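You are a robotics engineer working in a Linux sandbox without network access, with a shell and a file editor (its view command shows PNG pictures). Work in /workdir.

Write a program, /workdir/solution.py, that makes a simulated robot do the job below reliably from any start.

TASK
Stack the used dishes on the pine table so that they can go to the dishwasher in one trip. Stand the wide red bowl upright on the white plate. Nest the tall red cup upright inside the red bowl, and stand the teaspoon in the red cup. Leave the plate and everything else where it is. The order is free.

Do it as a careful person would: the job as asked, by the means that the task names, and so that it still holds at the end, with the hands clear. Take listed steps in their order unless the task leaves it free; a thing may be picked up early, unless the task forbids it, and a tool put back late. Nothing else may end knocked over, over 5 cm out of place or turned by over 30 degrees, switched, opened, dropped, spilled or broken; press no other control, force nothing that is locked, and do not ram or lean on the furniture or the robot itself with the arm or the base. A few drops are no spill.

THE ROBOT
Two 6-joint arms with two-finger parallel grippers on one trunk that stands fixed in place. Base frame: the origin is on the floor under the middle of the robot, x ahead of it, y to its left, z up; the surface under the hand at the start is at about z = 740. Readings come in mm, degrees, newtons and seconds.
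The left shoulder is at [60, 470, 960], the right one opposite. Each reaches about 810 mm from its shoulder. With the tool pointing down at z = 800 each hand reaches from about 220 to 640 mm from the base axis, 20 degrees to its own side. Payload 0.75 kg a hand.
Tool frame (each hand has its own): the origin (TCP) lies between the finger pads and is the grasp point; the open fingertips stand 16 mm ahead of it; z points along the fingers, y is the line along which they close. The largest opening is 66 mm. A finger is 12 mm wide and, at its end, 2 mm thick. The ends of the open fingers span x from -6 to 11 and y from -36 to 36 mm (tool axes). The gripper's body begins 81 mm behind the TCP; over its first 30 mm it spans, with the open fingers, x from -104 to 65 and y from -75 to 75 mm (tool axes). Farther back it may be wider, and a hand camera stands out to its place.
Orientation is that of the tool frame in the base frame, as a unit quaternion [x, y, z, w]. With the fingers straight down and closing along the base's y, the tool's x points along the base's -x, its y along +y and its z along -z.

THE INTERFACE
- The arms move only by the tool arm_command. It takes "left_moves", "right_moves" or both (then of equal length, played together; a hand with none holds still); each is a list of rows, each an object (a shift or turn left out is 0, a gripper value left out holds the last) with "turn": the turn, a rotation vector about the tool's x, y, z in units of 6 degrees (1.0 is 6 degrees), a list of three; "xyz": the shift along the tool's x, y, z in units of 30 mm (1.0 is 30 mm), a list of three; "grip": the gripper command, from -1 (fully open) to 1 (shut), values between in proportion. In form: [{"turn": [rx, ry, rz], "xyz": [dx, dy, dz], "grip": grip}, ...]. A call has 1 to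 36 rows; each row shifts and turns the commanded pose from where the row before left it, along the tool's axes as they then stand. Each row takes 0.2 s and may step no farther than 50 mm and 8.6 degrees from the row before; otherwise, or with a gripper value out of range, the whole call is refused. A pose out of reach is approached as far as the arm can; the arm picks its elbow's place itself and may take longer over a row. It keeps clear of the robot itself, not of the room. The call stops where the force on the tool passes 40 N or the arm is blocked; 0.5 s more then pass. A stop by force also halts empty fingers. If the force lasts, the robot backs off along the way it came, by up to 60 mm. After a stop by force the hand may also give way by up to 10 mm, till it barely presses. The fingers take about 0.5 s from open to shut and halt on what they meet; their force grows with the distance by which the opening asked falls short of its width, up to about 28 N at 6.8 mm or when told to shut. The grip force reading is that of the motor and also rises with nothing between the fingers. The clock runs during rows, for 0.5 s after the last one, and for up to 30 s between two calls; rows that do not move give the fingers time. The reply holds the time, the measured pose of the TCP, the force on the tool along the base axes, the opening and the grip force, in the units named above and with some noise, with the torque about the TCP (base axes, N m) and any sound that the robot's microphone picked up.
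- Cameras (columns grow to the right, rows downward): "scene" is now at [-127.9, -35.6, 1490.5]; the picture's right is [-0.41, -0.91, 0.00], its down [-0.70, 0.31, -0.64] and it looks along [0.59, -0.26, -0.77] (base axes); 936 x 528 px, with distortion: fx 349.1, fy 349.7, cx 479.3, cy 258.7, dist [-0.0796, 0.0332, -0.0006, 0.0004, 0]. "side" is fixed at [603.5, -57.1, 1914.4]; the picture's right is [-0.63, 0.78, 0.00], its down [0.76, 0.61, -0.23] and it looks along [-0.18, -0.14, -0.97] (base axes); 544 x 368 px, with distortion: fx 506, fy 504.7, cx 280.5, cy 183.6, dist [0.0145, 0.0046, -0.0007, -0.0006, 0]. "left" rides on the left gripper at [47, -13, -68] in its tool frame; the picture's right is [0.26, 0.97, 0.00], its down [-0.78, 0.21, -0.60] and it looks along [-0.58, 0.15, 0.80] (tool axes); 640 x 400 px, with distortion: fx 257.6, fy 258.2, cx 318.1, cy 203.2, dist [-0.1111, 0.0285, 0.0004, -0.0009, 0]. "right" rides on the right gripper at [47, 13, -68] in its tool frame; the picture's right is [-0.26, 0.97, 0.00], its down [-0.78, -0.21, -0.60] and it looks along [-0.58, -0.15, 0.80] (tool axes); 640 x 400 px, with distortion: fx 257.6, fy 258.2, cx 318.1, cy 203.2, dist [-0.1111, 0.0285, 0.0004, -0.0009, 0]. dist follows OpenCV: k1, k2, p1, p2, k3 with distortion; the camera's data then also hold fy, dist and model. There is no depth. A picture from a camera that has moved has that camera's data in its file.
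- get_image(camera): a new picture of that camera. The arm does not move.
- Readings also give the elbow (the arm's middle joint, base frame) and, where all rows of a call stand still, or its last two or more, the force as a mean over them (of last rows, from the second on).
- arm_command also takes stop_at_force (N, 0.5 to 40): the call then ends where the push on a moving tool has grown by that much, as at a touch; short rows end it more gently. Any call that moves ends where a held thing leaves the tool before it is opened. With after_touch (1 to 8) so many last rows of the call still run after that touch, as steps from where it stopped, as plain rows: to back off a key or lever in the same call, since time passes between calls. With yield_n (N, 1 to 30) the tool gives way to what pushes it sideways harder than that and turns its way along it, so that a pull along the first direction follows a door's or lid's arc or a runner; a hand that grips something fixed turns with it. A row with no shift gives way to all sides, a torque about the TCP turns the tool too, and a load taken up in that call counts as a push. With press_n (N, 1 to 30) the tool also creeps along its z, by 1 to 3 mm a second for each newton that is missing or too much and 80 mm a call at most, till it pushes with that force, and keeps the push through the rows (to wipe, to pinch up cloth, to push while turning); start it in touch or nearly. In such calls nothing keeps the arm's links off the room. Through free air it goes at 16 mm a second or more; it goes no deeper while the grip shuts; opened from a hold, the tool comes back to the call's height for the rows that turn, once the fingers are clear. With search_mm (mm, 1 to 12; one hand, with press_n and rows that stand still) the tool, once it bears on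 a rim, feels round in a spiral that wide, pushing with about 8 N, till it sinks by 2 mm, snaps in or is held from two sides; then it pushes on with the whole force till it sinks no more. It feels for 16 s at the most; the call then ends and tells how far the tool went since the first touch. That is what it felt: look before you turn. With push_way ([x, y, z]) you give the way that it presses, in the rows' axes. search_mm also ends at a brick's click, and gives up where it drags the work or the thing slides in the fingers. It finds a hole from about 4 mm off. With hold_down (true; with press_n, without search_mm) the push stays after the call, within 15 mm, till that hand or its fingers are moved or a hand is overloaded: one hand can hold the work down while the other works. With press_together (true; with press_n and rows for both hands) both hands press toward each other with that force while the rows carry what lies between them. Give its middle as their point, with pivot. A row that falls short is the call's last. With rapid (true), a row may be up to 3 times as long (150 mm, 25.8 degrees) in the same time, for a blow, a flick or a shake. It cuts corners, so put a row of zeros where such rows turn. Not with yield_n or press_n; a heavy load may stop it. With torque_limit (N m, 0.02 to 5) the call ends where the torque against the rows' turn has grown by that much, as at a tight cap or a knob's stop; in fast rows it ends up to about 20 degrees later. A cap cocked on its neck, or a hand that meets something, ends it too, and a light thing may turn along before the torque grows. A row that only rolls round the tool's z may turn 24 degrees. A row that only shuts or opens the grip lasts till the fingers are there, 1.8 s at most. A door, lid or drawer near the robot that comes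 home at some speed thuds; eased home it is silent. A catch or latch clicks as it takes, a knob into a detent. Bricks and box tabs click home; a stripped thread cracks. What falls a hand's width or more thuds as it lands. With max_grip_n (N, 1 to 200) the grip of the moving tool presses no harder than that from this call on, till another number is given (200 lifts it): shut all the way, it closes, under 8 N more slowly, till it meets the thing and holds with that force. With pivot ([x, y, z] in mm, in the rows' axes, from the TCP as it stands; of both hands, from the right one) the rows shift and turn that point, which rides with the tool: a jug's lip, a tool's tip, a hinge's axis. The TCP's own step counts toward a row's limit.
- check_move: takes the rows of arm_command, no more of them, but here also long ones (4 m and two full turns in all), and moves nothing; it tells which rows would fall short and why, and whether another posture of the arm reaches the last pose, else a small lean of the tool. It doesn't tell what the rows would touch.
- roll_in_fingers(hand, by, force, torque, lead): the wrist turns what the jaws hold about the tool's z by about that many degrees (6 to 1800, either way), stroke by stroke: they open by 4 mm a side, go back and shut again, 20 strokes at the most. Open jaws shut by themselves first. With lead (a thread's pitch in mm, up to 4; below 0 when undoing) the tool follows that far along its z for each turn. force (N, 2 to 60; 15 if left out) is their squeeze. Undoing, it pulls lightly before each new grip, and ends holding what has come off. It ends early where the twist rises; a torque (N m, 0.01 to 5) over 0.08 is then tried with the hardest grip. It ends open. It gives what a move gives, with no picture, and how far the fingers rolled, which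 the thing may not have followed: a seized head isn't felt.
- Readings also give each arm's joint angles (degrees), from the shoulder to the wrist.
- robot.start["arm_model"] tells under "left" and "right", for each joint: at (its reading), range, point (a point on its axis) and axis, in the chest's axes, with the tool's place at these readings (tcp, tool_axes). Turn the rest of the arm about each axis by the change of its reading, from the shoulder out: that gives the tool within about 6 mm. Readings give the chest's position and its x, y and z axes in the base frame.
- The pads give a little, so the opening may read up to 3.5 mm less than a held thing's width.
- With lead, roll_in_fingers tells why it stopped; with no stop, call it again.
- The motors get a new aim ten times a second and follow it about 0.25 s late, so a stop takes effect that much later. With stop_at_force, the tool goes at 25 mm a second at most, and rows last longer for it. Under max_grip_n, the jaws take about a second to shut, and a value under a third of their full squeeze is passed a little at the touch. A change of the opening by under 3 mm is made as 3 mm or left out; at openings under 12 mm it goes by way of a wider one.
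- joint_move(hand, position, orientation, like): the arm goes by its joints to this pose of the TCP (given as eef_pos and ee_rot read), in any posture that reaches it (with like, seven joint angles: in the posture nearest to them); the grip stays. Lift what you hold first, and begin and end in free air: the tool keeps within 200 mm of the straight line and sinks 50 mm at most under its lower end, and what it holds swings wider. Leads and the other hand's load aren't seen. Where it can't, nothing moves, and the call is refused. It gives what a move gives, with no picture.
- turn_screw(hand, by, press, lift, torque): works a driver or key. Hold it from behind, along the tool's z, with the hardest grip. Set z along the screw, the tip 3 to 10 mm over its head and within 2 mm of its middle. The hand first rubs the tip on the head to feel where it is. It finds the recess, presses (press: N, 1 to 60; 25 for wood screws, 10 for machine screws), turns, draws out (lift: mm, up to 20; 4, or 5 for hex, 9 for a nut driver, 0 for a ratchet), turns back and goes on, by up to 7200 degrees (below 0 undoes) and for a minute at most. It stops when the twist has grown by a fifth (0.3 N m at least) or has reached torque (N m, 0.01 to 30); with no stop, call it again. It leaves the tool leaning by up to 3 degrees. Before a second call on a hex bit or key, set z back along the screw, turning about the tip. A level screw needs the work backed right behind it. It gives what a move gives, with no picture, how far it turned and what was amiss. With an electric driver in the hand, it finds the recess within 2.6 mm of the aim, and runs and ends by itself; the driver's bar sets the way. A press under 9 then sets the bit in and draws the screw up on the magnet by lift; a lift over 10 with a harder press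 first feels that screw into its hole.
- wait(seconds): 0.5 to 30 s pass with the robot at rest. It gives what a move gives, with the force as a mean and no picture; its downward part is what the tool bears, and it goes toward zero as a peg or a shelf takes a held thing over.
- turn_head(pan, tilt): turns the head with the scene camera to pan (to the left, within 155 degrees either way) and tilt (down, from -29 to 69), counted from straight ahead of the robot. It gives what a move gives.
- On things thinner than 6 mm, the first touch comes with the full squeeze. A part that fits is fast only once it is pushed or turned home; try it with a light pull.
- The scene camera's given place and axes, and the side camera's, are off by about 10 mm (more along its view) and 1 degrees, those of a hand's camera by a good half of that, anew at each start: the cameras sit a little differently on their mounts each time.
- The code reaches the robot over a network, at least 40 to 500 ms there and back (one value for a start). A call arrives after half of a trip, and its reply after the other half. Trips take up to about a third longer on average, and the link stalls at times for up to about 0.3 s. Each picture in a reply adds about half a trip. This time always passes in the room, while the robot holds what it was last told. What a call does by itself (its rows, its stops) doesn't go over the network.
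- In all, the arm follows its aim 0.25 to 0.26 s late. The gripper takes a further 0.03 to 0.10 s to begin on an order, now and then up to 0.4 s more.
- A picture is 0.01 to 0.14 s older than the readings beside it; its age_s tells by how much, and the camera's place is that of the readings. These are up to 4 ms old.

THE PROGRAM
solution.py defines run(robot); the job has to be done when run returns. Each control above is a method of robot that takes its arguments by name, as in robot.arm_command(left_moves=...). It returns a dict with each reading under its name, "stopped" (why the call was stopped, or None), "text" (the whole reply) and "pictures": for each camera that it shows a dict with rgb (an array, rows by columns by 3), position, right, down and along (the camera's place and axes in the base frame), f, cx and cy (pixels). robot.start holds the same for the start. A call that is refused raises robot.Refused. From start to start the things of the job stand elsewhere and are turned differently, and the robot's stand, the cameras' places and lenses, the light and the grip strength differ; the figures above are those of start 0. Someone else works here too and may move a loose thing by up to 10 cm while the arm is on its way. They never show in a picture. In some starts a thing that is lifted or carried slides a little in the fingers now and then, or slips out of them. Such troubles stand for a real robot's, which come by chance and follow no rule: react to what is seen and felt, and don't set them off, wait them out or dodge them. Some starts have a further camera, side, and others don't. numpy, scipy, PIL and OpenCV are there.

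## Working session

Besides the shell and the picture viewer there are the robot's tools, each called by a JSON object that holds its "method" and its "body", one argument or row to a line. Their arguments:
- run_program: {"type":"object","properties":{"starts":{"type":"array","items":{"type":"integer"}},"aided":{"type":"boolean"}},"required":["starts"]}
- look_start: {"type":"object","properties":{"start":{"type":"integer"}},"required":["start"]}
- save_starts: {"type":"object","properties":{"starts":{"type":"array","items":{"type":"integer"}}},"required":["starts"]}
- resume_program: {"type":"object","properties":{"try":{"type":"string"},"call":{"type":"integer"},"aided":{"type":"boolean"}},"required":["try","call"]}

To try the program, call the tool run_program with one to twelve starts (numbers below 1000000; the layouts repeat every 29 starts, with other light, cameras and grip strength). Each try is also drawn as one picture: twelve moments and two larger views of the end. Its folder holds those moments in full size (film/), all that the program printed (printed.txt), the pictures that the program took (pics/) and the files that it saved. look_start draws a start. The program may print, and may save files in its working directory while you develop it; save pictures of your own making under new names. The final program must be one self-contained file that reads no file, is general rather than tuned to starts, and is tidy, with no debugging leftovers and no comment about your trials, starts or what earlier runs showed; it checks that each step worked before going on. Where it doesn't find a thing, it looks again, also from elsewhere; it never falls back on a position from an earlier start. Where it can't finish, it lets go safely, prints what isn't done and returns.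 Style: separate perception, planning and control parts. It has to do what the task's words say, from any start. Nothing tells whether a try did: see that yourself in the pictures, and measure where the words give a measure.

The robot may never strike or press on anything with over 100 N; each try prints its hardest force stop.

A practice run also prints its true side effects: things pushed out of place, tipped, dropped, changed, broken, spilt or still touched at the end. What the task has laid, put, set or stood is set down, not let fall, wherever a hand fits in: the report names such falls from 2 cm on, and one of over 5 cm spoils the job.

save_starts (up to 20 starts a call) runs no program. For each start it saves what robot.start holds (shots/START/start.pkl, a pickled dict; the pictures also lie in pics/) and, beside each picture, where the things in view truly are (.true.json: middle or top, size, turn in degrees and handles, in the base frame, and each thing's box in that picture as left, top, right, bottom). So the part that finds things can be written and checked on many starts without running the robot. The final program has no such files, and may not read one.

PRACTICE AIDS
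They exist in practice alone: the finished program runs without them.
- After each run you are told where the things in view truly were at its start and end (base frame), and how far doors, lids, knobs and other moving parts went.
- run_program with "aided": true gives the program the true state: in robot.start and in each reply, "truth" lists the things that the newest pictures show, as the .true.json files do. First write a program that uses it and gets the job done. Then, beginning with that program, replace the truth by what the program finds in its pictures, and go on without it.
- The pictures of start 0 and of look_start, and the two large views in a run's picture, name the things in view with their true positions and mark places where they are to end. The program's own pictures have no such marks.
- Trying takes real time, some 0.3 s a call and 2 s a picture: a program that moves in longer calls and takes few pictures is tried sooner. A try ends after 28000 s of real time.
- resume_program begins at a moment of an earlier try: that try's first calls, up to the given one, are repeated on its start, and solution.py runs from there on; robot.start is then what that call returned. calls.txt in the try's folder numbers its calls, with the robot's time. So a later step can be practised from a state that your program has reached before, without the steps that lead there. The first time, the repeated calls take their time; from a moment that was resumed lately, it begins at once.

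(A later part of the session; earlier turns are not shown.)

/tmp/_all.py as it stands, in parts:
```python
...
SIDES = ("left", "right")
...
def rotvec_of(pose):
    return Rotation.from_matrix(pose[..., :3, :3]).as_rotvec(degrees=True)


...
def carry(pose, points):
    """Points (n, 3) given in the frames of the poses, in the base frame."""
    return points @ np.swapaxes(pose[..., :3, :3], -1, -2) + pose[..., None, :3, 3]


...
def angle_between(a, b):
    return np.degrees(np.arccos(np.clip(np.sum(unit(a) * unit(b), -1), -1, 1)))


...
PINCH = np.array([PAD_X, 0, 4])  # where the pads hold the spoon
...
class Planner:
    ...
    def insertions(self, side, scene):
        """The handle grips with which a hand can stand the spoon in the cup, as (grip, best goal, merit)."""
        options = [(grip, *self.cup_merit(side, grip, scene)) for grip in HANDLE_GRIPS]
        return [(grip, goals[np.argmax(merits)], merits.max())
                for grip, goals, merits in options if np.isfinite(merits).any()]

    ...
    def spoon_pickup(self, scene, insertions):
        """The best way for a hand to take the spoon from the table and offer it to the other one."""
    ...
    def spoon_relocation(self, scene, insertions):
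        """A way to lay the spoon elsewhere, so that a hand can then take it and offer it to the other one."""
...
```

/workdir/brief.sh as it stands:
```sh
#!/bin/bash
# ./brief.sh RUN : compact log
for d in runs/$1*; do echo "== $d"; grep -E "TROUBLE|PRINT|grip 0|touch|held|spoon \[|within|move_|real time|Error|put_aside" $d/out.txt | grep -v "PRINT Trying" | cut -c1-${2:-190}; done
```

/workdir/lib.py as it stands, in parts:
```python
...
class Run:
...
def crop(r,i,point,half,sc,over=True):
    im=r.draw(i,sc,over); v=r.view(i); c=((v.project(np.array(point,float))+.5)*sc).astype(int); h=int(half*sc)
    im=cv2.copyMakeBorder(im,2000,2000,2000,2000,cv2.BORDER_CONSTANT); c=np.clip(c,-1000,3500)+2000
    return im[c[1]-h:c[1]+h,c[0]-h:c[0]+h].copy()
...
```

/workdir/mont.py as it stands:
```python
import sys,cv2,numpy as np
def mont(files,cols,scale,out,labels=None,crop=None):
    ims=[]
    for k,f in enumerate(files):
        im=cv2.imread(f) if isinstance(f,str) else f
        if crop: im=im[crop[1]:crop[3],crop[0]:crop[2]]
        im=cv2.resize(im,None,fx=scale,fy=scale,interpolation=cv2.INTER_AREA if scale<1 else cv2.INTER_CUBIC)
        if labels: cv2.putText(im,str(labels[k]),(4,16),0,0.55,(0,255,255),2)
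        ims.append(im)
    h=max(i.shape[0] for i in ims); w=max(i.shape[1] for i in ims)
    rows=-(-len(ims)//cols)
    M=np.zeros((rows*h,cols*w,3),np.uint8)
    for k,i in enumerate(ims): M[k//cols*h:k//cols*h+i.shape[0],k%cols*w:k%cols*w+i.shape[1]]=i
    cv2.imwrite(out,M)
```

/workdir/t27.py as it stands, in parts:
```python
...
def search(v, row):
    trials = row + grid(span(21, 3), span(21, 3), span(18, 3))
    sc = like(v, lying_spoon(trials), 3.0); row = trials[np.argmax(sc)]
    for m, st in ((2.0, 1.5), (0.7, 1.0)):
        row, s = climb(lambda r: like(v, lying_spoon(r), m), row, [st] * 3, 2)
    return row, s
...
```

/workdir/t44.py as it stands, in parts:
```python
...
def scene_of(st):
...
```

```bash
cd /workdir && ./brief.sh 039 170 | head -150
```

```text
== runs/039_start142
[  32.7]    spoon ['s7', 'l8', 'r9'] 0.75 [671.  212.6 747. ] yaw 95 z 742 err[ 1.  -1.4  0. ] T(95.0, 0, [740.0, 754.0])
[  32.7] move_dish bowl
[  49.9]    right grip 0 -> 2.7 20.0 [ 643.6 -176.7  814. ] F [-18.4, -10.2, 2.6]
[  75.5]    touch [379.1 -28.7 820. ] [1.7, 2.2, 8.3] tips 803.6
[  93.8]    spoon ['s29', 'l30', 'r31'] 0.72 [672.5 210.8 747. ] yaw 94 z 742 err[ 2.5 -3.2  0. ] T(95.0, 0, [740.0, 754.0])
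[  93.8] move_dish cup
[ 111.2]    right grip 0 -> 4.9 20.6 [ 526.7 -294.2  867. ] F [-1.9, -1.9, 5.7]
[ 150.6]    spoon ['s48', 'l49', 'r50'] 0.76 [670.3 211.6 747. ] yaw 94 z 742 err[ 0.3 -2.4  0. ] T(95.0, 0, [740.0, 754.0])
[ 150.6] move_spoon
[ 161.0]    spoon ['l51'] 0.67 [671.5 214.1 747. ] yaw 95 z 742 err[1.5 0.1 0. ] T(95.0, 0, [740.0, 754.0])
[ 161.0]    spoon ['l51'] 0.28 [670.3 211.8 747. ] yaw -80 z 742 err[ 0.3 -2.2  0. ] T(95.0, 0, [740.0, 754.0])
[ 164.8]    spoon ['l52'] 0.67 [671.5 213.6 747. ] yaw 95 z 742 err[ 1.5 -0.4  0. ] T(95.0, 0, [740.0, 754.0])
[ 169.3]    touch [669.3 211.7 761.9] [-10.1, 4.5, 8.2] tips 741.9
[ 171.4]    left grip 0 -> 2.1 20.2 [668.6 211.5 762. ] F [-18.6, 7.0, 4.0]
[ 173.3] TROUBLE the left hand has no good grip
[ 181.2]    spoon ['s53', 'l54', 'r55'] 0.56 [632.  294.3 747. ] yaw -70 z 742 err[-29.   82.3   0. ] T(109.0, 0, [740.0, 754.0])
[ 192.4]    within ['r57'] 0.0 off axis 7
[ 201.6]    within ['l59'] 0.0 off axis 8
[ 209.9]    spoon ['s53', 'l54', 'r55', 'l60'] 0.72 [638.5 298.7 747. ] yaw -79 z 742 err[-22.5  86.7   0. ] T(109.0, 0, [740.0, 754.0])
[ 209.9] move_spoon
[ 219.7]    spoon ['l61'] 0.25 [633.8 302.  747. ] yaw -74 z 742 err[-27.2  90.    0. ] T(109.0, 0, [740.0, 754.0])
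[ 219.7]    spoon ['l61'] 0.06 [636.2 301.2 747. ] yaw 103 z 742 err[-24.8  89.2   0. ] T(109.0, 0, [740.0, 754.0])
[ 219.7] TROUBLE the spoon does not lie as it seemed to
[ 226.0]    spoon ['s62', 'l63', 'r64'] 0.55 [623.6 288.  747. ] yaw -58 z 742 err[-37.4  76.    0. ] T(109.0, 0, [740.0, 754.0])
[ 237.1]    within ['r66'] 0.0 off axis 7
[ 246.4]    within ['l68'] 0.0 off axis 9
[ 254.9]    spoon ['s62', 'l63', 'r64', 'l69'] 0.71 [662.  207.7 747. ] yaw 108 z 742 err[ 1.  -4.3  0. ] T(109.0, 0, [740.0, 754.0])
[ 254.9] move_spoon
[ 265.0]    spoon ['l70'] 0.65 [663.5 210.7 747. ] yaw 110 z 742 err[ 2.5 -1.3  0. ] T(109.0, 0, [740.0, 754.0])
[ 265.0]    spoon ['l70'] 0.33 [663.5 209.5 747. ] yaw -77 z 742 err[ 2.5 -2.5  0. ] T(109.0, 0, [740.0, 754.0])
[ 268.8]    spoon ['l71'] 0.60 [663.  210.7 747. ] yaw 110 z 742 err[ 2.  -1.3  0. ] T(109.0, 0, [740.0, 754.0])
[ 273.3]    touch [659.2 208.1 761.8] [-17.8, 6.9, 9.0] tips 742.6
[ 275.4]    left grip 0 -> 2.1 20.2 [658.9 208.9 761.6] F [-14.2, 5.2, 3.0]
[ 277.3] TROUBLE the left hand has no good grip
[ 285.4]    spoon ['s72', 'l73', 'r74'] 0.59 [607.5 281.6 747. ] yaw -62 z 742 err[-44.5  74.6   0. ] T(122.0, 0, [740.0, 754.0])
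[ 285.4] move_spoon
[ 296.8]    spoon ['l75'] 0.21 [605.5 290.6 747. ] yaw -62 z 742 err[-46.5  83.6   0. ] T(122.0, 0, [740.0, 754.0])
[ 296.8]    spoon ['l75'] 0.01 [604.8 287.6 747. ] yaw 120 z 742 err[-47.2  80.6   0. ] T(122.0, 0, [740.0, 754.0])
[ 296.8] TROUBLE the spoon does not lie as it seemed to
[ 303.7]    spoon ['s76', 'l77', 'r78'] 0.54 [390.9 -31.4 758.9] yaw 64 z 755 err[-261.1 -238.4   11.9] T(122.0, 0, [740.0, 754.0])
[ 303.7] move_aside cup
[ 324.4]    right grip 0 -> 4.2 20.1 [436.4 -49.6 891.4] F [1.6, 0.9, 4.1]
[ 342.4]    touch [ 518.2 -348.8  866.5] [2.0, 0.6, 12.3] tips 850.4
[ 359.4]    spoon ['s92', 'l93', 'r94'] 0.51 [657.4 200.2 747. ] yaw 124 z 742 err[ 5.4 -6.8  0. ] T(122.0, 0, [740.0, 754.0])
[ 359.4] move_aside bowl
[ 381.8]    right grip 0 -> 2.3 20.0 [422.  -61.6 817.7] F [-10.6, -9.9, 2.1]
[ 400.5]    touch [ 443.2 -532.2  812.1] [3.1, -0.7, 5.7] tips 796.2
[ 417.9]    spoon ['s108', 'l109', 'r110'] 0.65 [ 457.  -116.5  758.5] yaw 8 z 747 err[-195.  -323.5   11.5] T(122.0, 0, [740.0, 754.0])
[ 417.9]    spoon ['s111', 'l112', 'r113'] 0.71 [657.6 198.5 747. ] yaw 123 z 742 err[ 5.6 -8.5  0. ] T(122.0, 0, [740.0, 754.0])
[ 417.9] move_dish bowl
[ 434.0]    right grip 0 -> 3.4 20.1 [ 452.9 -531.6  811.1] F [-5.1, 0.9, 4.4]
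[ 454.3]    touch [432.5 -71.5 816.8] [-0.8, -2.1, 9.1] tips 800.8
[ 470.8]    spoon ['s130', 'l131', 'r132'] 0.71 [657.9 199.  747. ] yaw 124 z 742 err[ 5.9 -8.   0. ] T(122.0, 0, [740.0, 754.0])
[ 470.8] move_dish cup
[ 488.1]    right grip 0 -> 4.6 19.8 [ 496.4 -323.7  867. ] F [2.1, -0.1, 6.8]
[ 528.6]    spoon ['s149', 'l150', 'r151'] 0.67 [656.5 197.2 747. ] yaw 123 z 742 err[ 4.5 -9.8  0. ] T(122.0, 0, [740.0, 754.0])
[ 528.6] move_spoon
[ 539.6]    spoon ['l152'] 0.62 [654.2 203.2 747. ] yaw 123 z 742 err[ 2.2 -3.8  0. ] T(122.0, 0, [740.0, 754.0])
[ 539.6]    spoon ['l152'] 0.32 [653.8 202.9 747. ] yaw -50 z 742 err[ 1.8 -4.1  0. ] T(122.0, 0, [740.0, 754.0])
[ 542.6]    spoon ['l153'] 0.67 [654.  202.9 747. ] yaw 123 z 742 err[ 2.  -4.1  0. ] T(122.0, 0, [740.0, 754.0])
[ 548.0]    touch [654.8 203.3 755.9] [-13.7, 4.1, 7.8] tips 742.6
[ 550.1]    left grip 0 -> 5.9 19.5 [656.5 205.8 757.2] F [8.7, -1.6, 2.2]
[ 565.3]    held ['s154', 'l155', 'r156'] 0.84 [604.   48.9 907.8] yaw 95 z 855 err[-1.  -0.1 -2.2] T(92.0, 60, [847.0, 972.0]) change [-0.  -0.5  2. ] hold [60.  -1.  12
[ 572.6]    right grip 0 -> 1.5 20.0 [606.2  12.7 941.1] F [-6.8, -5.9, 5.9]
[ 578.5]    held ['s157', 'l158', 'r159'] 1.04 [607.   46.  910.3] yaw 90 z 856 err[ 0.  -3.   1.3] T(89.0, 62, [845.0, 973.0]) change [ 0.1  3.5 -1. ] hold [26.7  0.4  2
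[ 593.6]    held ['s160', 'l161'] 0.62 [434.8 -12.5 985.4] yaw -96 z 916 err[ 2.8 -3.5 -1.6] T(-91.0, 93, [916.0, 1058.0]) change [ 0.1  0.  -0.5] hold [23.6  0.4  3.2]
[ 598.4]    held ['s163', 'l164'] 0.72 [ 434.7   -9.2 1010.7] yaw -77 z 941 err[ 1.7 -3.2 -1.3] T(-80.0, 94, [941.0, 1084.0]) change [ 0.1  1.5 -0.5] hold [23.7  0.4  2.2
[ 626.0]    spoon ['s166', 'l167', 'r168'] 0.62 [387.3 -38.5 758.7] yaw 83 z 754 err[-48.7 -37.5 -80.3] T(-105.0, 92, [768.0, 911.0])
[ 637.3]    within ['r170'] 0.25 off axis 7
[ 637.3] PRINT Done: the bowl is on the plate, the cup in the bowl and the spoon in the cup.
[ 637.3] real time 906 pictures 171
```

View /workdir/runs/039_start142/film.png

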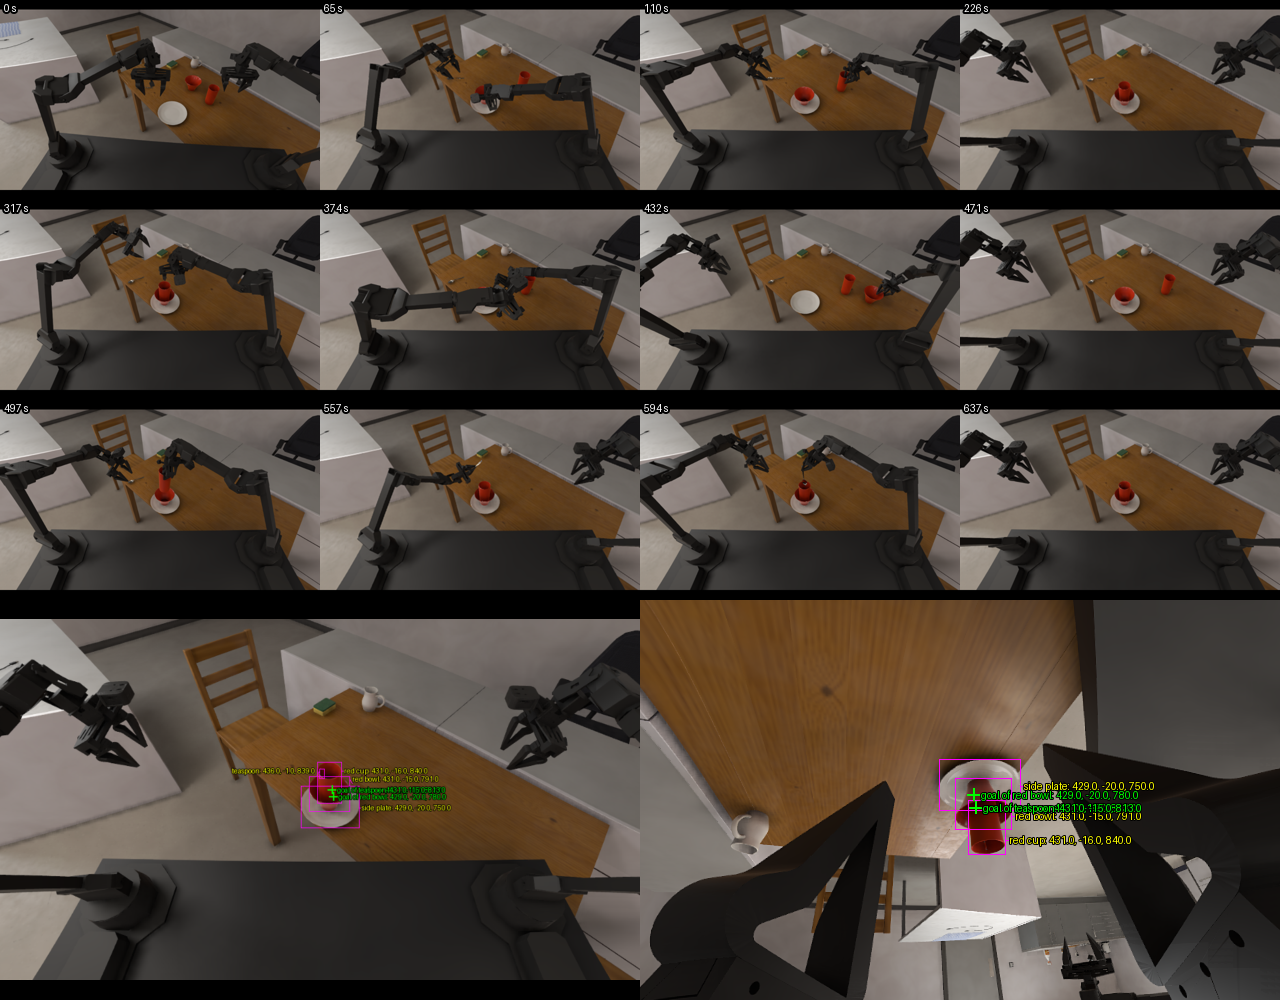

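```bash
cd /workdir && cat lib.py | head -70; ls runs/039_start142/pics | sed -n 45,66p; grep -n "def find_spoon" -A62 src/p2_perception.py
```

```text
import sys,pickle,json,time,glob,os
from mont import mont
_src=''.join(open(f).read() for f in sorted(glob.glob('/workdir/src/p[1-9]_*.py')))
open('/tmp/_all.py','w').write(_src)
exec(compile(_src,'/tmp/_all.py','exec'))
np.set_printoptions(suppress=True,precision=1,linewidth=220)
NM={'side plate':PLATE,'red bowl':BOWL,'red cup':CUP}
def start(n): return pickle.load(open(f'/workdir/shots/{n}/start.pkl','rb'))
def truth(n):
    th={}
    for f in glob.glob(f'/workdir/shots/{n}/pics/*.true.json'):
        for t in json.load(open(f))['things']: th[t['name']]=t
    return th
def readT(r,side):
    T=np.eye(4); T[:3,:3]=Rotation.from_quat(r[side+'_ee_rot']).as_matrix(); T[:3,3]=r[side+'_eef_pos']; return T
def bgr(v): return np.ascontiguousarray(v.image[:,:,::-1].astype(np.uint8))
def dots(im,px,col=(0,255,0),s=1,r=1):
    for p in np.reshape(px,(-1,2)):
        if np.all(np.abs(p)<5000): cv2.circle(im,(int((p[0]+.5)*s*16-8),int((p[1]+.5)*s*16-8)),int(r*16),col,-1,cv2.LINE_AA,4)
SH={s.name:s for s in (PLATE,BOWL,CUP)}
def rundir(n): return sorted(glob.glob(f'/workdir/runs/{int(n):03d}_*'))[0] if str(n).isdigit() else glob.glob(f'/workdir/runs/{n}*')[0]
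class Run:
    def __init__(s,n):
        s.dir=rundir(n); d=pickle.load(open(s.dir+'/log.pkl','rb')); s.log=d['log']; s.kin={k:Kinematics(d['model'][k],np.array(d['chest'])) for k in SIDES}
    def rig(s,i):
        r=Rig(s.kin); r.state=s.log[i]['state'].copy(); r.information=s.log[i]['info'].copy(); return r
    def view(s,i):
        l=s.log[i]; v=View(l['cam'],dict(l['pic'],rgb=cv2.imdecode(l['png'],1)[:,:,::-1]),l['q'].get(l['cam'])); s.body(i).place(v); v.n=i; return v
    def body(s,i):
        import types
        b=Body.__new__(Body); b.rig=s.rig(i); l=s.log[i]
        b.arms={k:types.SimpleNamespace(joints=l['q'][k],opening=l['w'][k],pose=b.rig.hand_pose(k,l['q'][k])) for k in SIDES}; return b
    def groups(s,word='fit'):
        import re
        for line in open(s.dir+'/out.txt'):
            m=re.search(r'   '+word+r" (\[.*?\])",line)
            if m: yield [int(x[1:]) for x in eval(m.group(1))],line
    def truth(s,i): return {t['name'].split()[-1]:t for t in s.log[i]['truth'] or []}
    def draw(s,i,sc=1,over=True):
        l=s.log[i]; v=s.view(i); im=cv2.resize(bgr(v),None,fx=sc,fy=sc,interpolation=cv2.INTER_CUBIC)
        if 'pose' in l and over:
            v.pose=l['pose']
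            for n,T in l.get('dishes',[]):
                d=Dish(SH[n],T); dots(im,v.project(carry(T,outline(d.shape,d.local(v.eye))[0][::2])),(0,255,0) if n!='cup' else (255,255,0),sc,.8)
            if l.get('spoon') is not None: dots(im,v.project(carry(l['spoon'],spoon_points())),(255,0,255),sc,.7)
        return im
    def show(s,idx,cols=3,sc=1,out='/workdir/v/a.png',over=True):
        ims=[]
        for i in idx:
            im=s.draw(i,sc,over)
            if s.log[i]['cam']=='scene': im=im[int(40*sc):int(440*sc),int(150*sc):int(790*sc)]
            ims.append(im)
        mont(ims,cols,1,out,[f"{i} {s.log[i]['cam']} t{s.log[i]['t']:.0f}" for i in idx])
def crop(r,i,point,half,sc,over=True):
    im=r.draw(i,sc,over); v=r.view(i); c=((v.project(np.array(point,float))+.5)*sc).astype(int); h=int(half*sc)
    im=cv2.copyMakeBorder(im,2000,2000,2000,2000,cv2.BORDER_CONSTANT); c=np.clip(c,-1000,3500)+2000
    return im[c[1]-h:c[1]+h,c[0]-h:c[0]+h].copy()
def crops(r,idx,point,half=70,sc=3,cols=3,over=True):
    mont([crop(r,i,point,half,sc,over) for i in idx],cols,1,'/workdir/v/a.png',[f"{i} {r.log[i]['cam']}" for i in idx])
049_left.json
049_left.png
050_right.json
050_right.png
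058_scene.json
058_scene.png
059_left.json
059_left.png
060_right.json
060_right.png
067_scene.json
067_scene.png
068_left.json
068_left.png
069_right.json
069_right.png
071_scene.json
071_scene.png
072_left.json
072_left.png
073_right.json
073_right.png
602:def find_spoon(views, table, plate, doubted=()):
603-    """The pose of the lying spoon and its likeness, trying it in every direction from every odd spot.
604-
605-    Doubted poses count for less.
606-    """
607-    def trust(poses):
608-        points = carry(poses, spoon_points())
609-        near = [np.linalg.norm(points - carry(pose, spoon_points()), axis=-1).max(-1) < 30 for pose in doubted]
610-        return (points[..., 0].mean(-1) > PLATFORM_FRONT) * 0.7 ** sum(near)
611-
612-    spots = np.concatenate([odd_spots(view, table, plate) for view in views]) * [1, 1, 0]
613-    poses = lying_spoon(spots[:, None] + np.c_[circle(-48, 0, 120)[:, :2], np.arange(0, 360, 3)], plate)
614-    scores = [trust(poses) * lying_likeness(view, poses, plate, 5.0) for view in views]
615-    guesses = {(k, np.argmax(score[k])) for score in (*scores, sum(scores)) for k in np.argsort(-score.max(1))[:3]}
616-    fits = sorted((refine_spoon(views, poses[guess], plate, 9) for guess in sorted(guesses)), key=lambda fit: -fit[1])
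617-    fits += [refine_spoon(views, turned_round(pose), plate, 12) for pose, _ in fits[:3]]
618-    return max(((pose, trust(pose) * score) for pose, score in fits), key=lambda found: found[1])
619-
620-
621-def find_held_spoon(views, tool, grip):
622-    """How the tool holds the spoon, which may have swung and slid between the pads, and its likeness."""
623-    along = inverse(grip)[:3, 0]
624-    across = unit(np.cross(along, Y))
625-
626-    def held(rows):
627-        """From its turns in and out of the pads' plane, and its shifts along, across and out of it."""
628-        swing, slide = spin(rows[:, :2] @ [Y, across]), shift(rows[:, 2:] @ [along, across, Y])
629-        return shift(PINCH) @ swing @ slide @ shift(-PINCH) @ inverse(grip)
630-
631-    def score(margin):
632-        return lambda rows: sum(spoon_likeness(view, tool @ held(rows), margin) for view in views) \
633-            - np.abs(rows) @ [0.008, 0.02, 0.012, 0.009, 0.02]
634-
635-    trials = grid(span(24, 3), span(6, 3), span(15, 5), span(12, 3), [0])
636-    fits = [climb(score(1.5), row, [1, 1, 2, 1.5, 1], 2) for row in trials[np.argsort(-score(3.0)(trials))[:3]]]
637-    row, value = max(fits, key=lambda fit: fit[1])
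638-    return inverse(held(row[None])[0]), value
639-
640-
641-def floor_cover(view, cup):
642-    """How much of the cup's dark floor is covered; a spoon there mirrors the bright wall. None if hidden."""
643-    floor = grid(span(CUP.floor_radius, 2), span(CUP.floor_radius, 2), [CUP.floor_height])
644-    floor = floor[np.hypot(*floor[:, :2].T) < CUP.floor_radius - 5]
645-    eye = cup.local(view.eye)
646-    at_mouth = floor + (eye - floor) * (CUP.height - CUP.floor_height) / (eye[2] - CUP.floor_height)
647-    in_sight = np.hypot(*at_mouth[:, :2].T) < CUP.rim - 6
648-    if in_sight.mean() < 0.6:
649-        return None
650-    red = sample(view.image[..., 0], view.project(carry(cup.pose, floor[in_sight])))
651-    return np.mean(red > 1.6 * np.percentile(red, 25) + 8)
652-
653-
```

```bash
cd /workdir && python3 - <<'E'
import re,glob
rows=[]
for f in sorted(glob.glob('runs/0[23]*_start*/out.txt')):
    L=open(f).read().splitlines()
    for i,l in enumerate(L):
        m=re.search(r'touch \[\s*([-\d.]+)\s+([-\d.]+)\s+([-\d.]+)\s*\].*tips ([\d.]+)',l)
        if m and float(m[4])<752:
            for l2 in L[i+1:i+6]:
                g=re.search(r'(left|right) grip 0 -> ([\d.]+)',l2)
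                if g: rows.append((round(float(m[3])-float(m[4]),1),float(g[2]),float(m[4]),f.split('/')[1])); break
                if 'grip 26' in l2: break
rows.sort()
for r in rows:
    if r[0]>17.5 or r[1]<3.4: print(r)
print(len(rows))
E
```

```text
(16.1, 0.0, 740.6, '024_start108')
(17.1, 0.0, 740.0, '030_start16')
(17.1, 0.0, 743.4, '037_start2')
(17.6, 5.3, 742.8, '036_start2')
(17.6, 7.6, 742.0, '021_start100')
(17.6, 8.1, 738.4, '021_start116')
(17.7, 7.0, 742.2, '023_start102')
(17.7, 7.2, 740.2, '023_start112')
(17.7, 7.3, 741.0, '023_start105')
(17.7, 7.5, 741.0, '023_start104')
(17.7, 7.6, 741.0, '022_start100')
(17.7, 8.1, 740.7, '022_start101')
(17.7, 8.2, 740.8, '023_start103')
(17.8, 0.0, 742.0, '028_start13')
(17.8, 1.3, 742.0, '028_start13')
(17.8, 3.3, 742.1, '028_start71')
(17.8, 4.2, 741.6, '028_start100')
(17.8, 5.2, 742.3, '035_start133')
(17.8, 5.5, 737.6, '021_start116')
(17.8, 7.0, 742.0, '023_start102')
(17.8, 7.5, 740.6, '023_start104')
(17.9, 4.8, 741.9, '035_start129')
(17.9, 5.0, 742.6, '031_start71')
(17.9, 5.1, 742.1, '038_start144')
(17.9, 5.6, 742.2, '032_start119')
(18.0, 4.7, 745.8, '023_start110')
(18.0, 5.3, 741.8, '032_start115')
(18.0, 7.7, 741.9, '023_start111')
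(18.1, 7.3, 743.1, '023_start109')
(18.1, 7.5, 741.4, '023_start113')
(18.1, 7.8, 741.5, '023_start106')
(18.2, 5.8, 742.5, '035_start128')
(18.2, 5.8, 742.9, '035_start131')
(18.2, 7.4, 741.0, '020_start61')
(18.2, 7.4, 741.4, '020_start61')
(18.2, 7.7, 741.6, '020_start61')
(18.2, 8.0, 741.2, '020_start61')
(18.2, 8.0, 741.3, '020_start61')
(18.3, 4.7, 741.4, '023_start104')
(18.3, 5.1, 742.1, '023_start102')
(18.3, 5.1, 743.7, '028_start102')
(18.3, 7.0, 740.9, '020_start74')
(18.3, 7.0, 740.9, '020_start74')
(18.3, 7.0, 741.2, '020_start61')
(18.3, 7.0, 741.4, '020_start61')
(18.3, 7.2, 740.9, '020_start74')
(18.3, 7.2, 741.0, '020_start74')
(18.3, 7.3, 740.7, '020_start74')
(18.3, 7.3, 741.1, '020_start74')
(18.3, 7.3, 741.2, '020_start74')
(18.3, 7.3, 741.3, '020_start74')
(18.3, 7.4, 740.8, '020_start61')
(18.3, 7.4, 740.8, '020_start61')
(18.3, 7.4, 740.8, '020_start61')
(18.3, 7.4, 740.9, '020_start74')
(18.3, 7.4, 740.9, '020_start74')
(18.3, 7.4, 741.0, '020_start74')
(18.3, 7.4, 741.2, '023_start107')
(18.3, 7.4, 741.3, '020_start61')
(18.3, 7.4, 741.4, '020_start61')
(18.3, 7.4, 741.4, '020_start74')
(18.3, 7.4, 741.7, '020_start61')
(18.3, 7.7, 740.8, '020_start61')
(18.3, 7.7, 741.2, '020_start61')
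(18.3, 7.7, 741.5, '023_start104')
(18.3, 8.0, 740.7, '020_start61')
(18.3, 8.0, 740.9, '020_start74')
(18.3, 8.0, 741.0, '020_start74')
(18.3, 8.0, 741.0, '020_start74')
(18.3, 8.0, 741.0, '020_start74')
(18.3, 8.0, 741.1, '020_start61')
(18.3, 8.0, 741.1, '020_start74')
(18.3, 8.0, 741.2, '020_start61')
(18.3, 8.0, 741.2, '020_start61')
(18.3, 8.0, 741.2, '020_start74')
(18.3, 8.0, 741.3, '020_start61')
(18.3, 8.0, 741.4, '020_start61')
(18.3, 8.0, 741.4, '020_start61')
(18.3, 8.0, 741.4, '020_start74')
(18.3, 8.0, 741.5, '020_start74')
(18.3, 8.0, 741.5, '020_start74')
(18.3, 8.0, 741.6, '020_start61')
(18.3, 8.0, 741.6, '020_start74')
(18.4, 5.3, 739.5, '023_start111')
(18.4, 7.4, 741.4, '020_start61')
(18.4, 7.6, 740.9, '020_start74')
(18.4, 8.0, 741.4, '020_start61')
(18.4, 8.1, 740.9, '023_start108')
(18.5, 7.0, 741.6, '023_start108')
(18.8, 5.2, 742.1, '032_start119')
(18.9, 4.8, 743.9, '038_start140')
(18.9, 5.2, 742.0, '032_start118')
(19.2, 2.1, 742.6, '039_start142')
(19.5, 3.8, 743.0, '032_start119')
(19.5, 5.2, 742.6, '032_start119')
(19.9, 4.4, 741.7, '028_start104')
(20.0, 1.8, 743.2, '032_start119')
(20.0, 2.1, 741.9, '039_start142')
(20.3, 0.0, 742.8, '032_start119')
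(20.6, 4.7, 741.5, '028_start105')
(21.8, 4.5, 743.0, '023_start113')
(22.8, 1.9, 742.5, '028_start26')
195
```

```bash
cd /workdir && cat t44.py; python3 - <<'E'
from lib import *
r=Run('039')
ims=[crop(r,i,[645,255,745],h,s,False) for i,h,s in ((53,50,4),(54,100,2),(55,50,4),(60,100,2),(61,200,1),(52,200,1))]
mont(ims,3,1,'/workdir/v/a.png',['53','54','55','60','61','52'])
E
```

```text
from lib import *
def scene_of(st):
    s=start(st); tr=truth(st)
    rig=Rig({k:Kinematics(s['arm_model'][k],np.array(s['chest position'])) for k in SIDES}); P=Planner(rig)
    t=tr['teaspoon']
    pts=[]
    for n,o in tr.items():
        if n not in NM and n!='teaspoon' and 'size' in o and max(o['size'])<400 and o['centre'][2]>740:
            h=np.array(o['size'])/2; g=grid(span(h[0],10),span(h[1],10),span(h[2],10))
            pts.append(carry(shift(o['centre'])@turn(Z,o.get('yaw') or 0),g))
    sc=Scene({sh:Dish(sh,shift([*tr[n]['centre'][:2],740])) for n,sh in NM.items()},lying_spoon([*t['centre'][:2],t['yaw']]),cKDTree(np.concatenate(pts)) if pts else None,grid(np.arange(290,650,40),np.arange(-360,260,40),[740]))
    for sh in (BOWL,CUP): sc.dishes[sh]=Dish(sh,shift(sc.seat(sh)))
    return P,sc,t
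def route_txt(P,load,a,b,sc):
    path=P.spoon_route(load,a,b,sc); poses=P.rig.hand_pose(load.side,path)@inverse(load.grip)
    mid=carry(poses,SPOON_MIDDLE[None])[:,0]; d=np.linalg.norm((mid-sc.dishes[PLATE].foot)[:,:2],axis=1)
    tools=poses@load.grip; sh=np.linalg.norm(np.diff(tools[:,:3,3],axis=0),axis=1); tu=np.linalg.norm(rotvec_of(inverse(tools[:-1])@tools[1:]),axis=1)
    return f"len{np.linalg.norm(np.diff(mid,axis=0),axis=1).sum():4.0f} T{np.maximum(sh,5*tu).sum()/100:4.1f}s plate{d[0]-100:4.0f}/{d.min()-100:4.0f}/{d[-1]-100:4.0f} hi{mid[:,2].max()-740:4.0f}"
if __name__=='__main__':
  for st in range(int(sys.argv[1]),29,2):
    P,sc,t=scene_of(st); t0=time.time()
    out=f"{st:2d} pl{sc.dishes[PLATE].foot[:2].round()} sp{np.round(t['centre'][:2])} {t['yaw']:5.0f}"
    ins={k:P.insertions(k,sc) for k in SIDES}
    p=P.spoon_pickup(sc,ins)
    if not p:
        q=P.spoon_relocation(sc,ins)
        if q: out+=f' reloc {q.side[0]} '+route_txt(P,Load(q.side,None,q.grip),sc.spoon,shift(45*Z)@q.goal,sc); sc.spoon=q.goal; p=P.spoon_pickup(sc,ins)
    if p:
        t1=time.time(); L=Load(p.side,None,p.grip); pose,o=P.handover(L,sc.spoon,ins[other_side(p.side)],sc)
        out+=f' | {p.side[0]} m{p.merit:4.1f} at{carry(pose,SPOON_MIDDLE[None])[0].round()} pitch{angle_between(pose[:3,0],Z)-90:3.0f} gap{hands_gap(p.grip,o.grip):.0f} '+route_txt(P,L,sc.spoon,pose,sc)+' > '+route_txt(P,Load(o.side,None,o.grip),pose,over_cup(sc.dishes[CUP],o.goal),sc)[:15]+f' {time.time()-t1:.1f}s'
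    else: out+=' | NONE'
    print(out,f'{time.time()-t0:.1f}s',flush=True)
```

View /workdir/v/a.png

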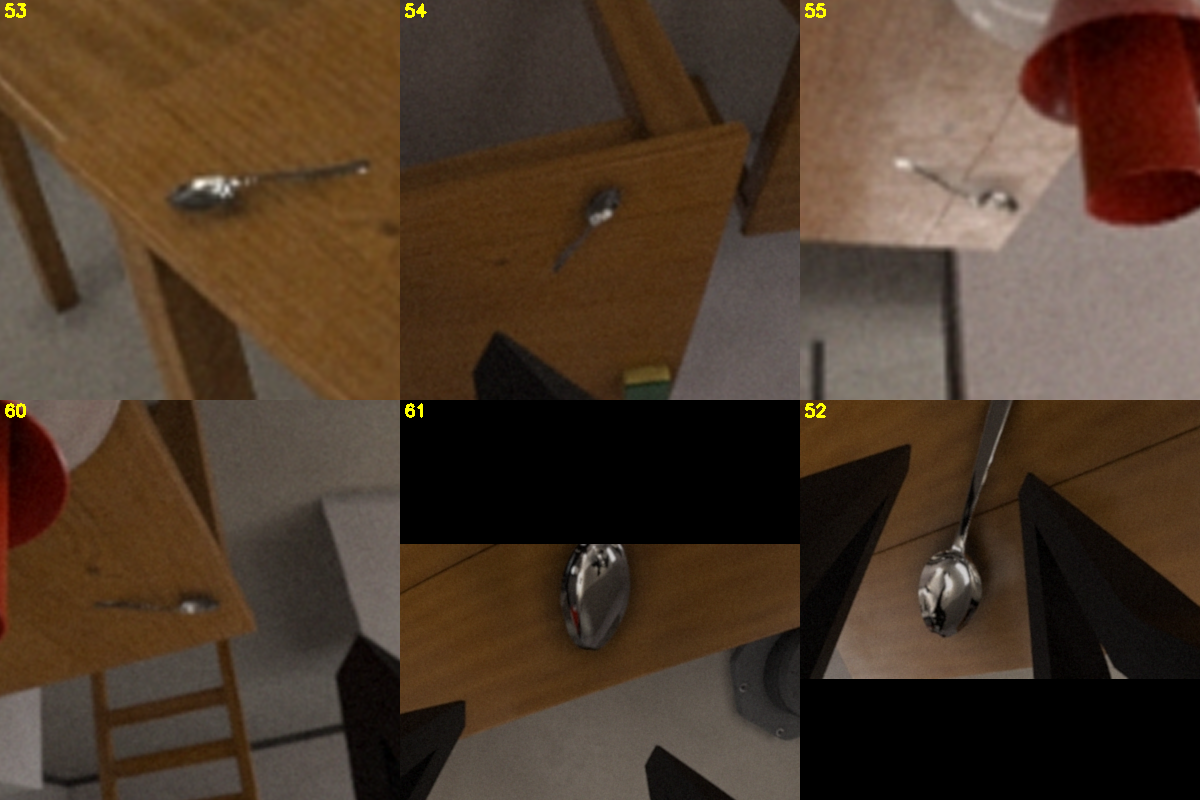

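```bash
cd /workdir && cat > t59.py <<'E'
from t44 import *
def desc(p):
    g=p.grip; s=np.linalg.norm(rotvec_of(p.tipping)) if p.tipping is not None else 0
    return f"{p.side[0]} roll{abs(90-angle_between(g[:3,1],Z)):3.0f} lean{np.degrees(np.arcsin(g[0,2])):4.0f} hold{carry(g,PINCH[None])[0,0]:3.0f} skew{s:3.0f} m{p.merit:3.0f}"
if __name__=='__main__':
  for st in range(int(sys.argv[1]),29,2):
    P,sc,t=scene_of(st); t0=time.time()
    out=f"{st:2d} sp{np.round(t['centre'][:2])} {t['yaw']:5.0f} "
    ins={k:P.insertions(k,sc) for k in SIDES}
    p=P.spoon_pickup(sc,ins)
    if not p:
        q=P.spoon_relocation(sc,ins); out+='RELOC '+(desc(q) if q else 'NONE')
    else: out+=desc(p)
    print(out,f'{time.time()-t0:.1f}s',flush=True)
E
(python3 t59.py 0 > /tmp/a0 & python3 t59.py 1 > /tmp/a1; wait; sort -n /tmp/a0 /tmp/a1 | tee /tmp/before59)
```

```text
 0 sp[269. -46.]  -169 l roll  0 lean   0 hold 64 skew  0 m 46 3.2s
 1 sp[297. 295.]    36 l roll  0 lean  -7 hold 64 skew  0 m  9 2.8s
 2 sp[277.  72.]    88 l roll  8 lean   0 hold 64 skew  0 m 40 5.1s
 3 sp[319. 227.]   -10 l roll  0 lean   0 hold 64 skew  0 m 47 3.0s
 4 sp[325. 164.]   133 l roll  0 lean   0 hold 64 skew  0 m 53 2.7s
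 5 sp[484. 187.]    12 l roll  0 lean   0 hold 64 skew  0 m 57 2.8s
 6 sp[276. 181.]  -159 l roll  0 lean   0 hold 64 skew  0 m 52 3.0s
 7 sp[320. 210.]   -62 l roll  0 lean   0 hold 64 skew  0 m 53 2.5s
 8 sp[349. 278.]    18 l roll  0 lean  -7 hold 64 skew  0 m 41 2.8s
 9 sp[310.  73.]  -143 l roll  0 lean   0 hold 64 skew  0 m 50 2.7s
10 sp[376. 142.]    -9 l roll  0 lean   0 hold 64 skew  0 m 52 2.7s
11 sp[377. 226.]  -179 l roll  0 lean   0 hold 64 skew  0 m 40 2.5s
12 sp[484.  59.]   106 l roll  0 lean -38 hold 64 skew  0 m 53 2.9s
13 sp[588. 218.]   -54 l roll  0 lean  15 hold 64 skew  0 m 16 2.5s
14 sp[391. 343.]   -81 l roll  0 lean   0 hold 64 skew  0 m 20 2.4s
15 sp[477.  43.]   148 l roll  0 lean -22 hold 64 skew  0 m 47 2.8s
16 sp[424. 257.]   -79 l roll  0 lean   0 hold 64 skew  0 m 32 2.5s
17 sp[312.  53.]  -135 l roll  0 lean   0 hold 64 skew  0 m 54 2.7s
18 sp[363.  46.]    42 l roll  0 lean   0 hold 64 skew  0 m 58 3.2s
19 sp[305. 106.]    33 l roll  0 lean  -7 hold 64 skew  0 m 58 4.6s
20 sp[294. 286.]   110 l roll  0 lean   0 hold 64 skew  0 m  2 2.7s
21 sp[372. 199.]   109 l roll  0 lean   0 hold 64 skew  0 m 51 2.7s
22 sp[337. 155.]   123 l roll  0 lean   0 hold 64 skew  0 m 45 2.7s
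23 sp[385. 245.]  -103 l roll  0 lean   0 hold 64 skew  0 m 34 2.5s
24 sp[349.  47.]   -88 l roll  0 lean   0 hold 64 skew  0 m 53 3.0s
25 sp[322.  79.]    89 l roll  0 lean   0 hold 64 skew  0 m 52 5.4s
26 sp[670. 214.]    95 l roll 24 lean -15 hold 64 skew  0 m -3 2.6s
27 sp[353.  57.]    59 l roll  0 lean   0 hold 64 skew  0 m 57 2.9s
28 sp[272. 359.]   -88 l roll 16 lean   0 hold 64 skew  0 m 15 2.6s
```

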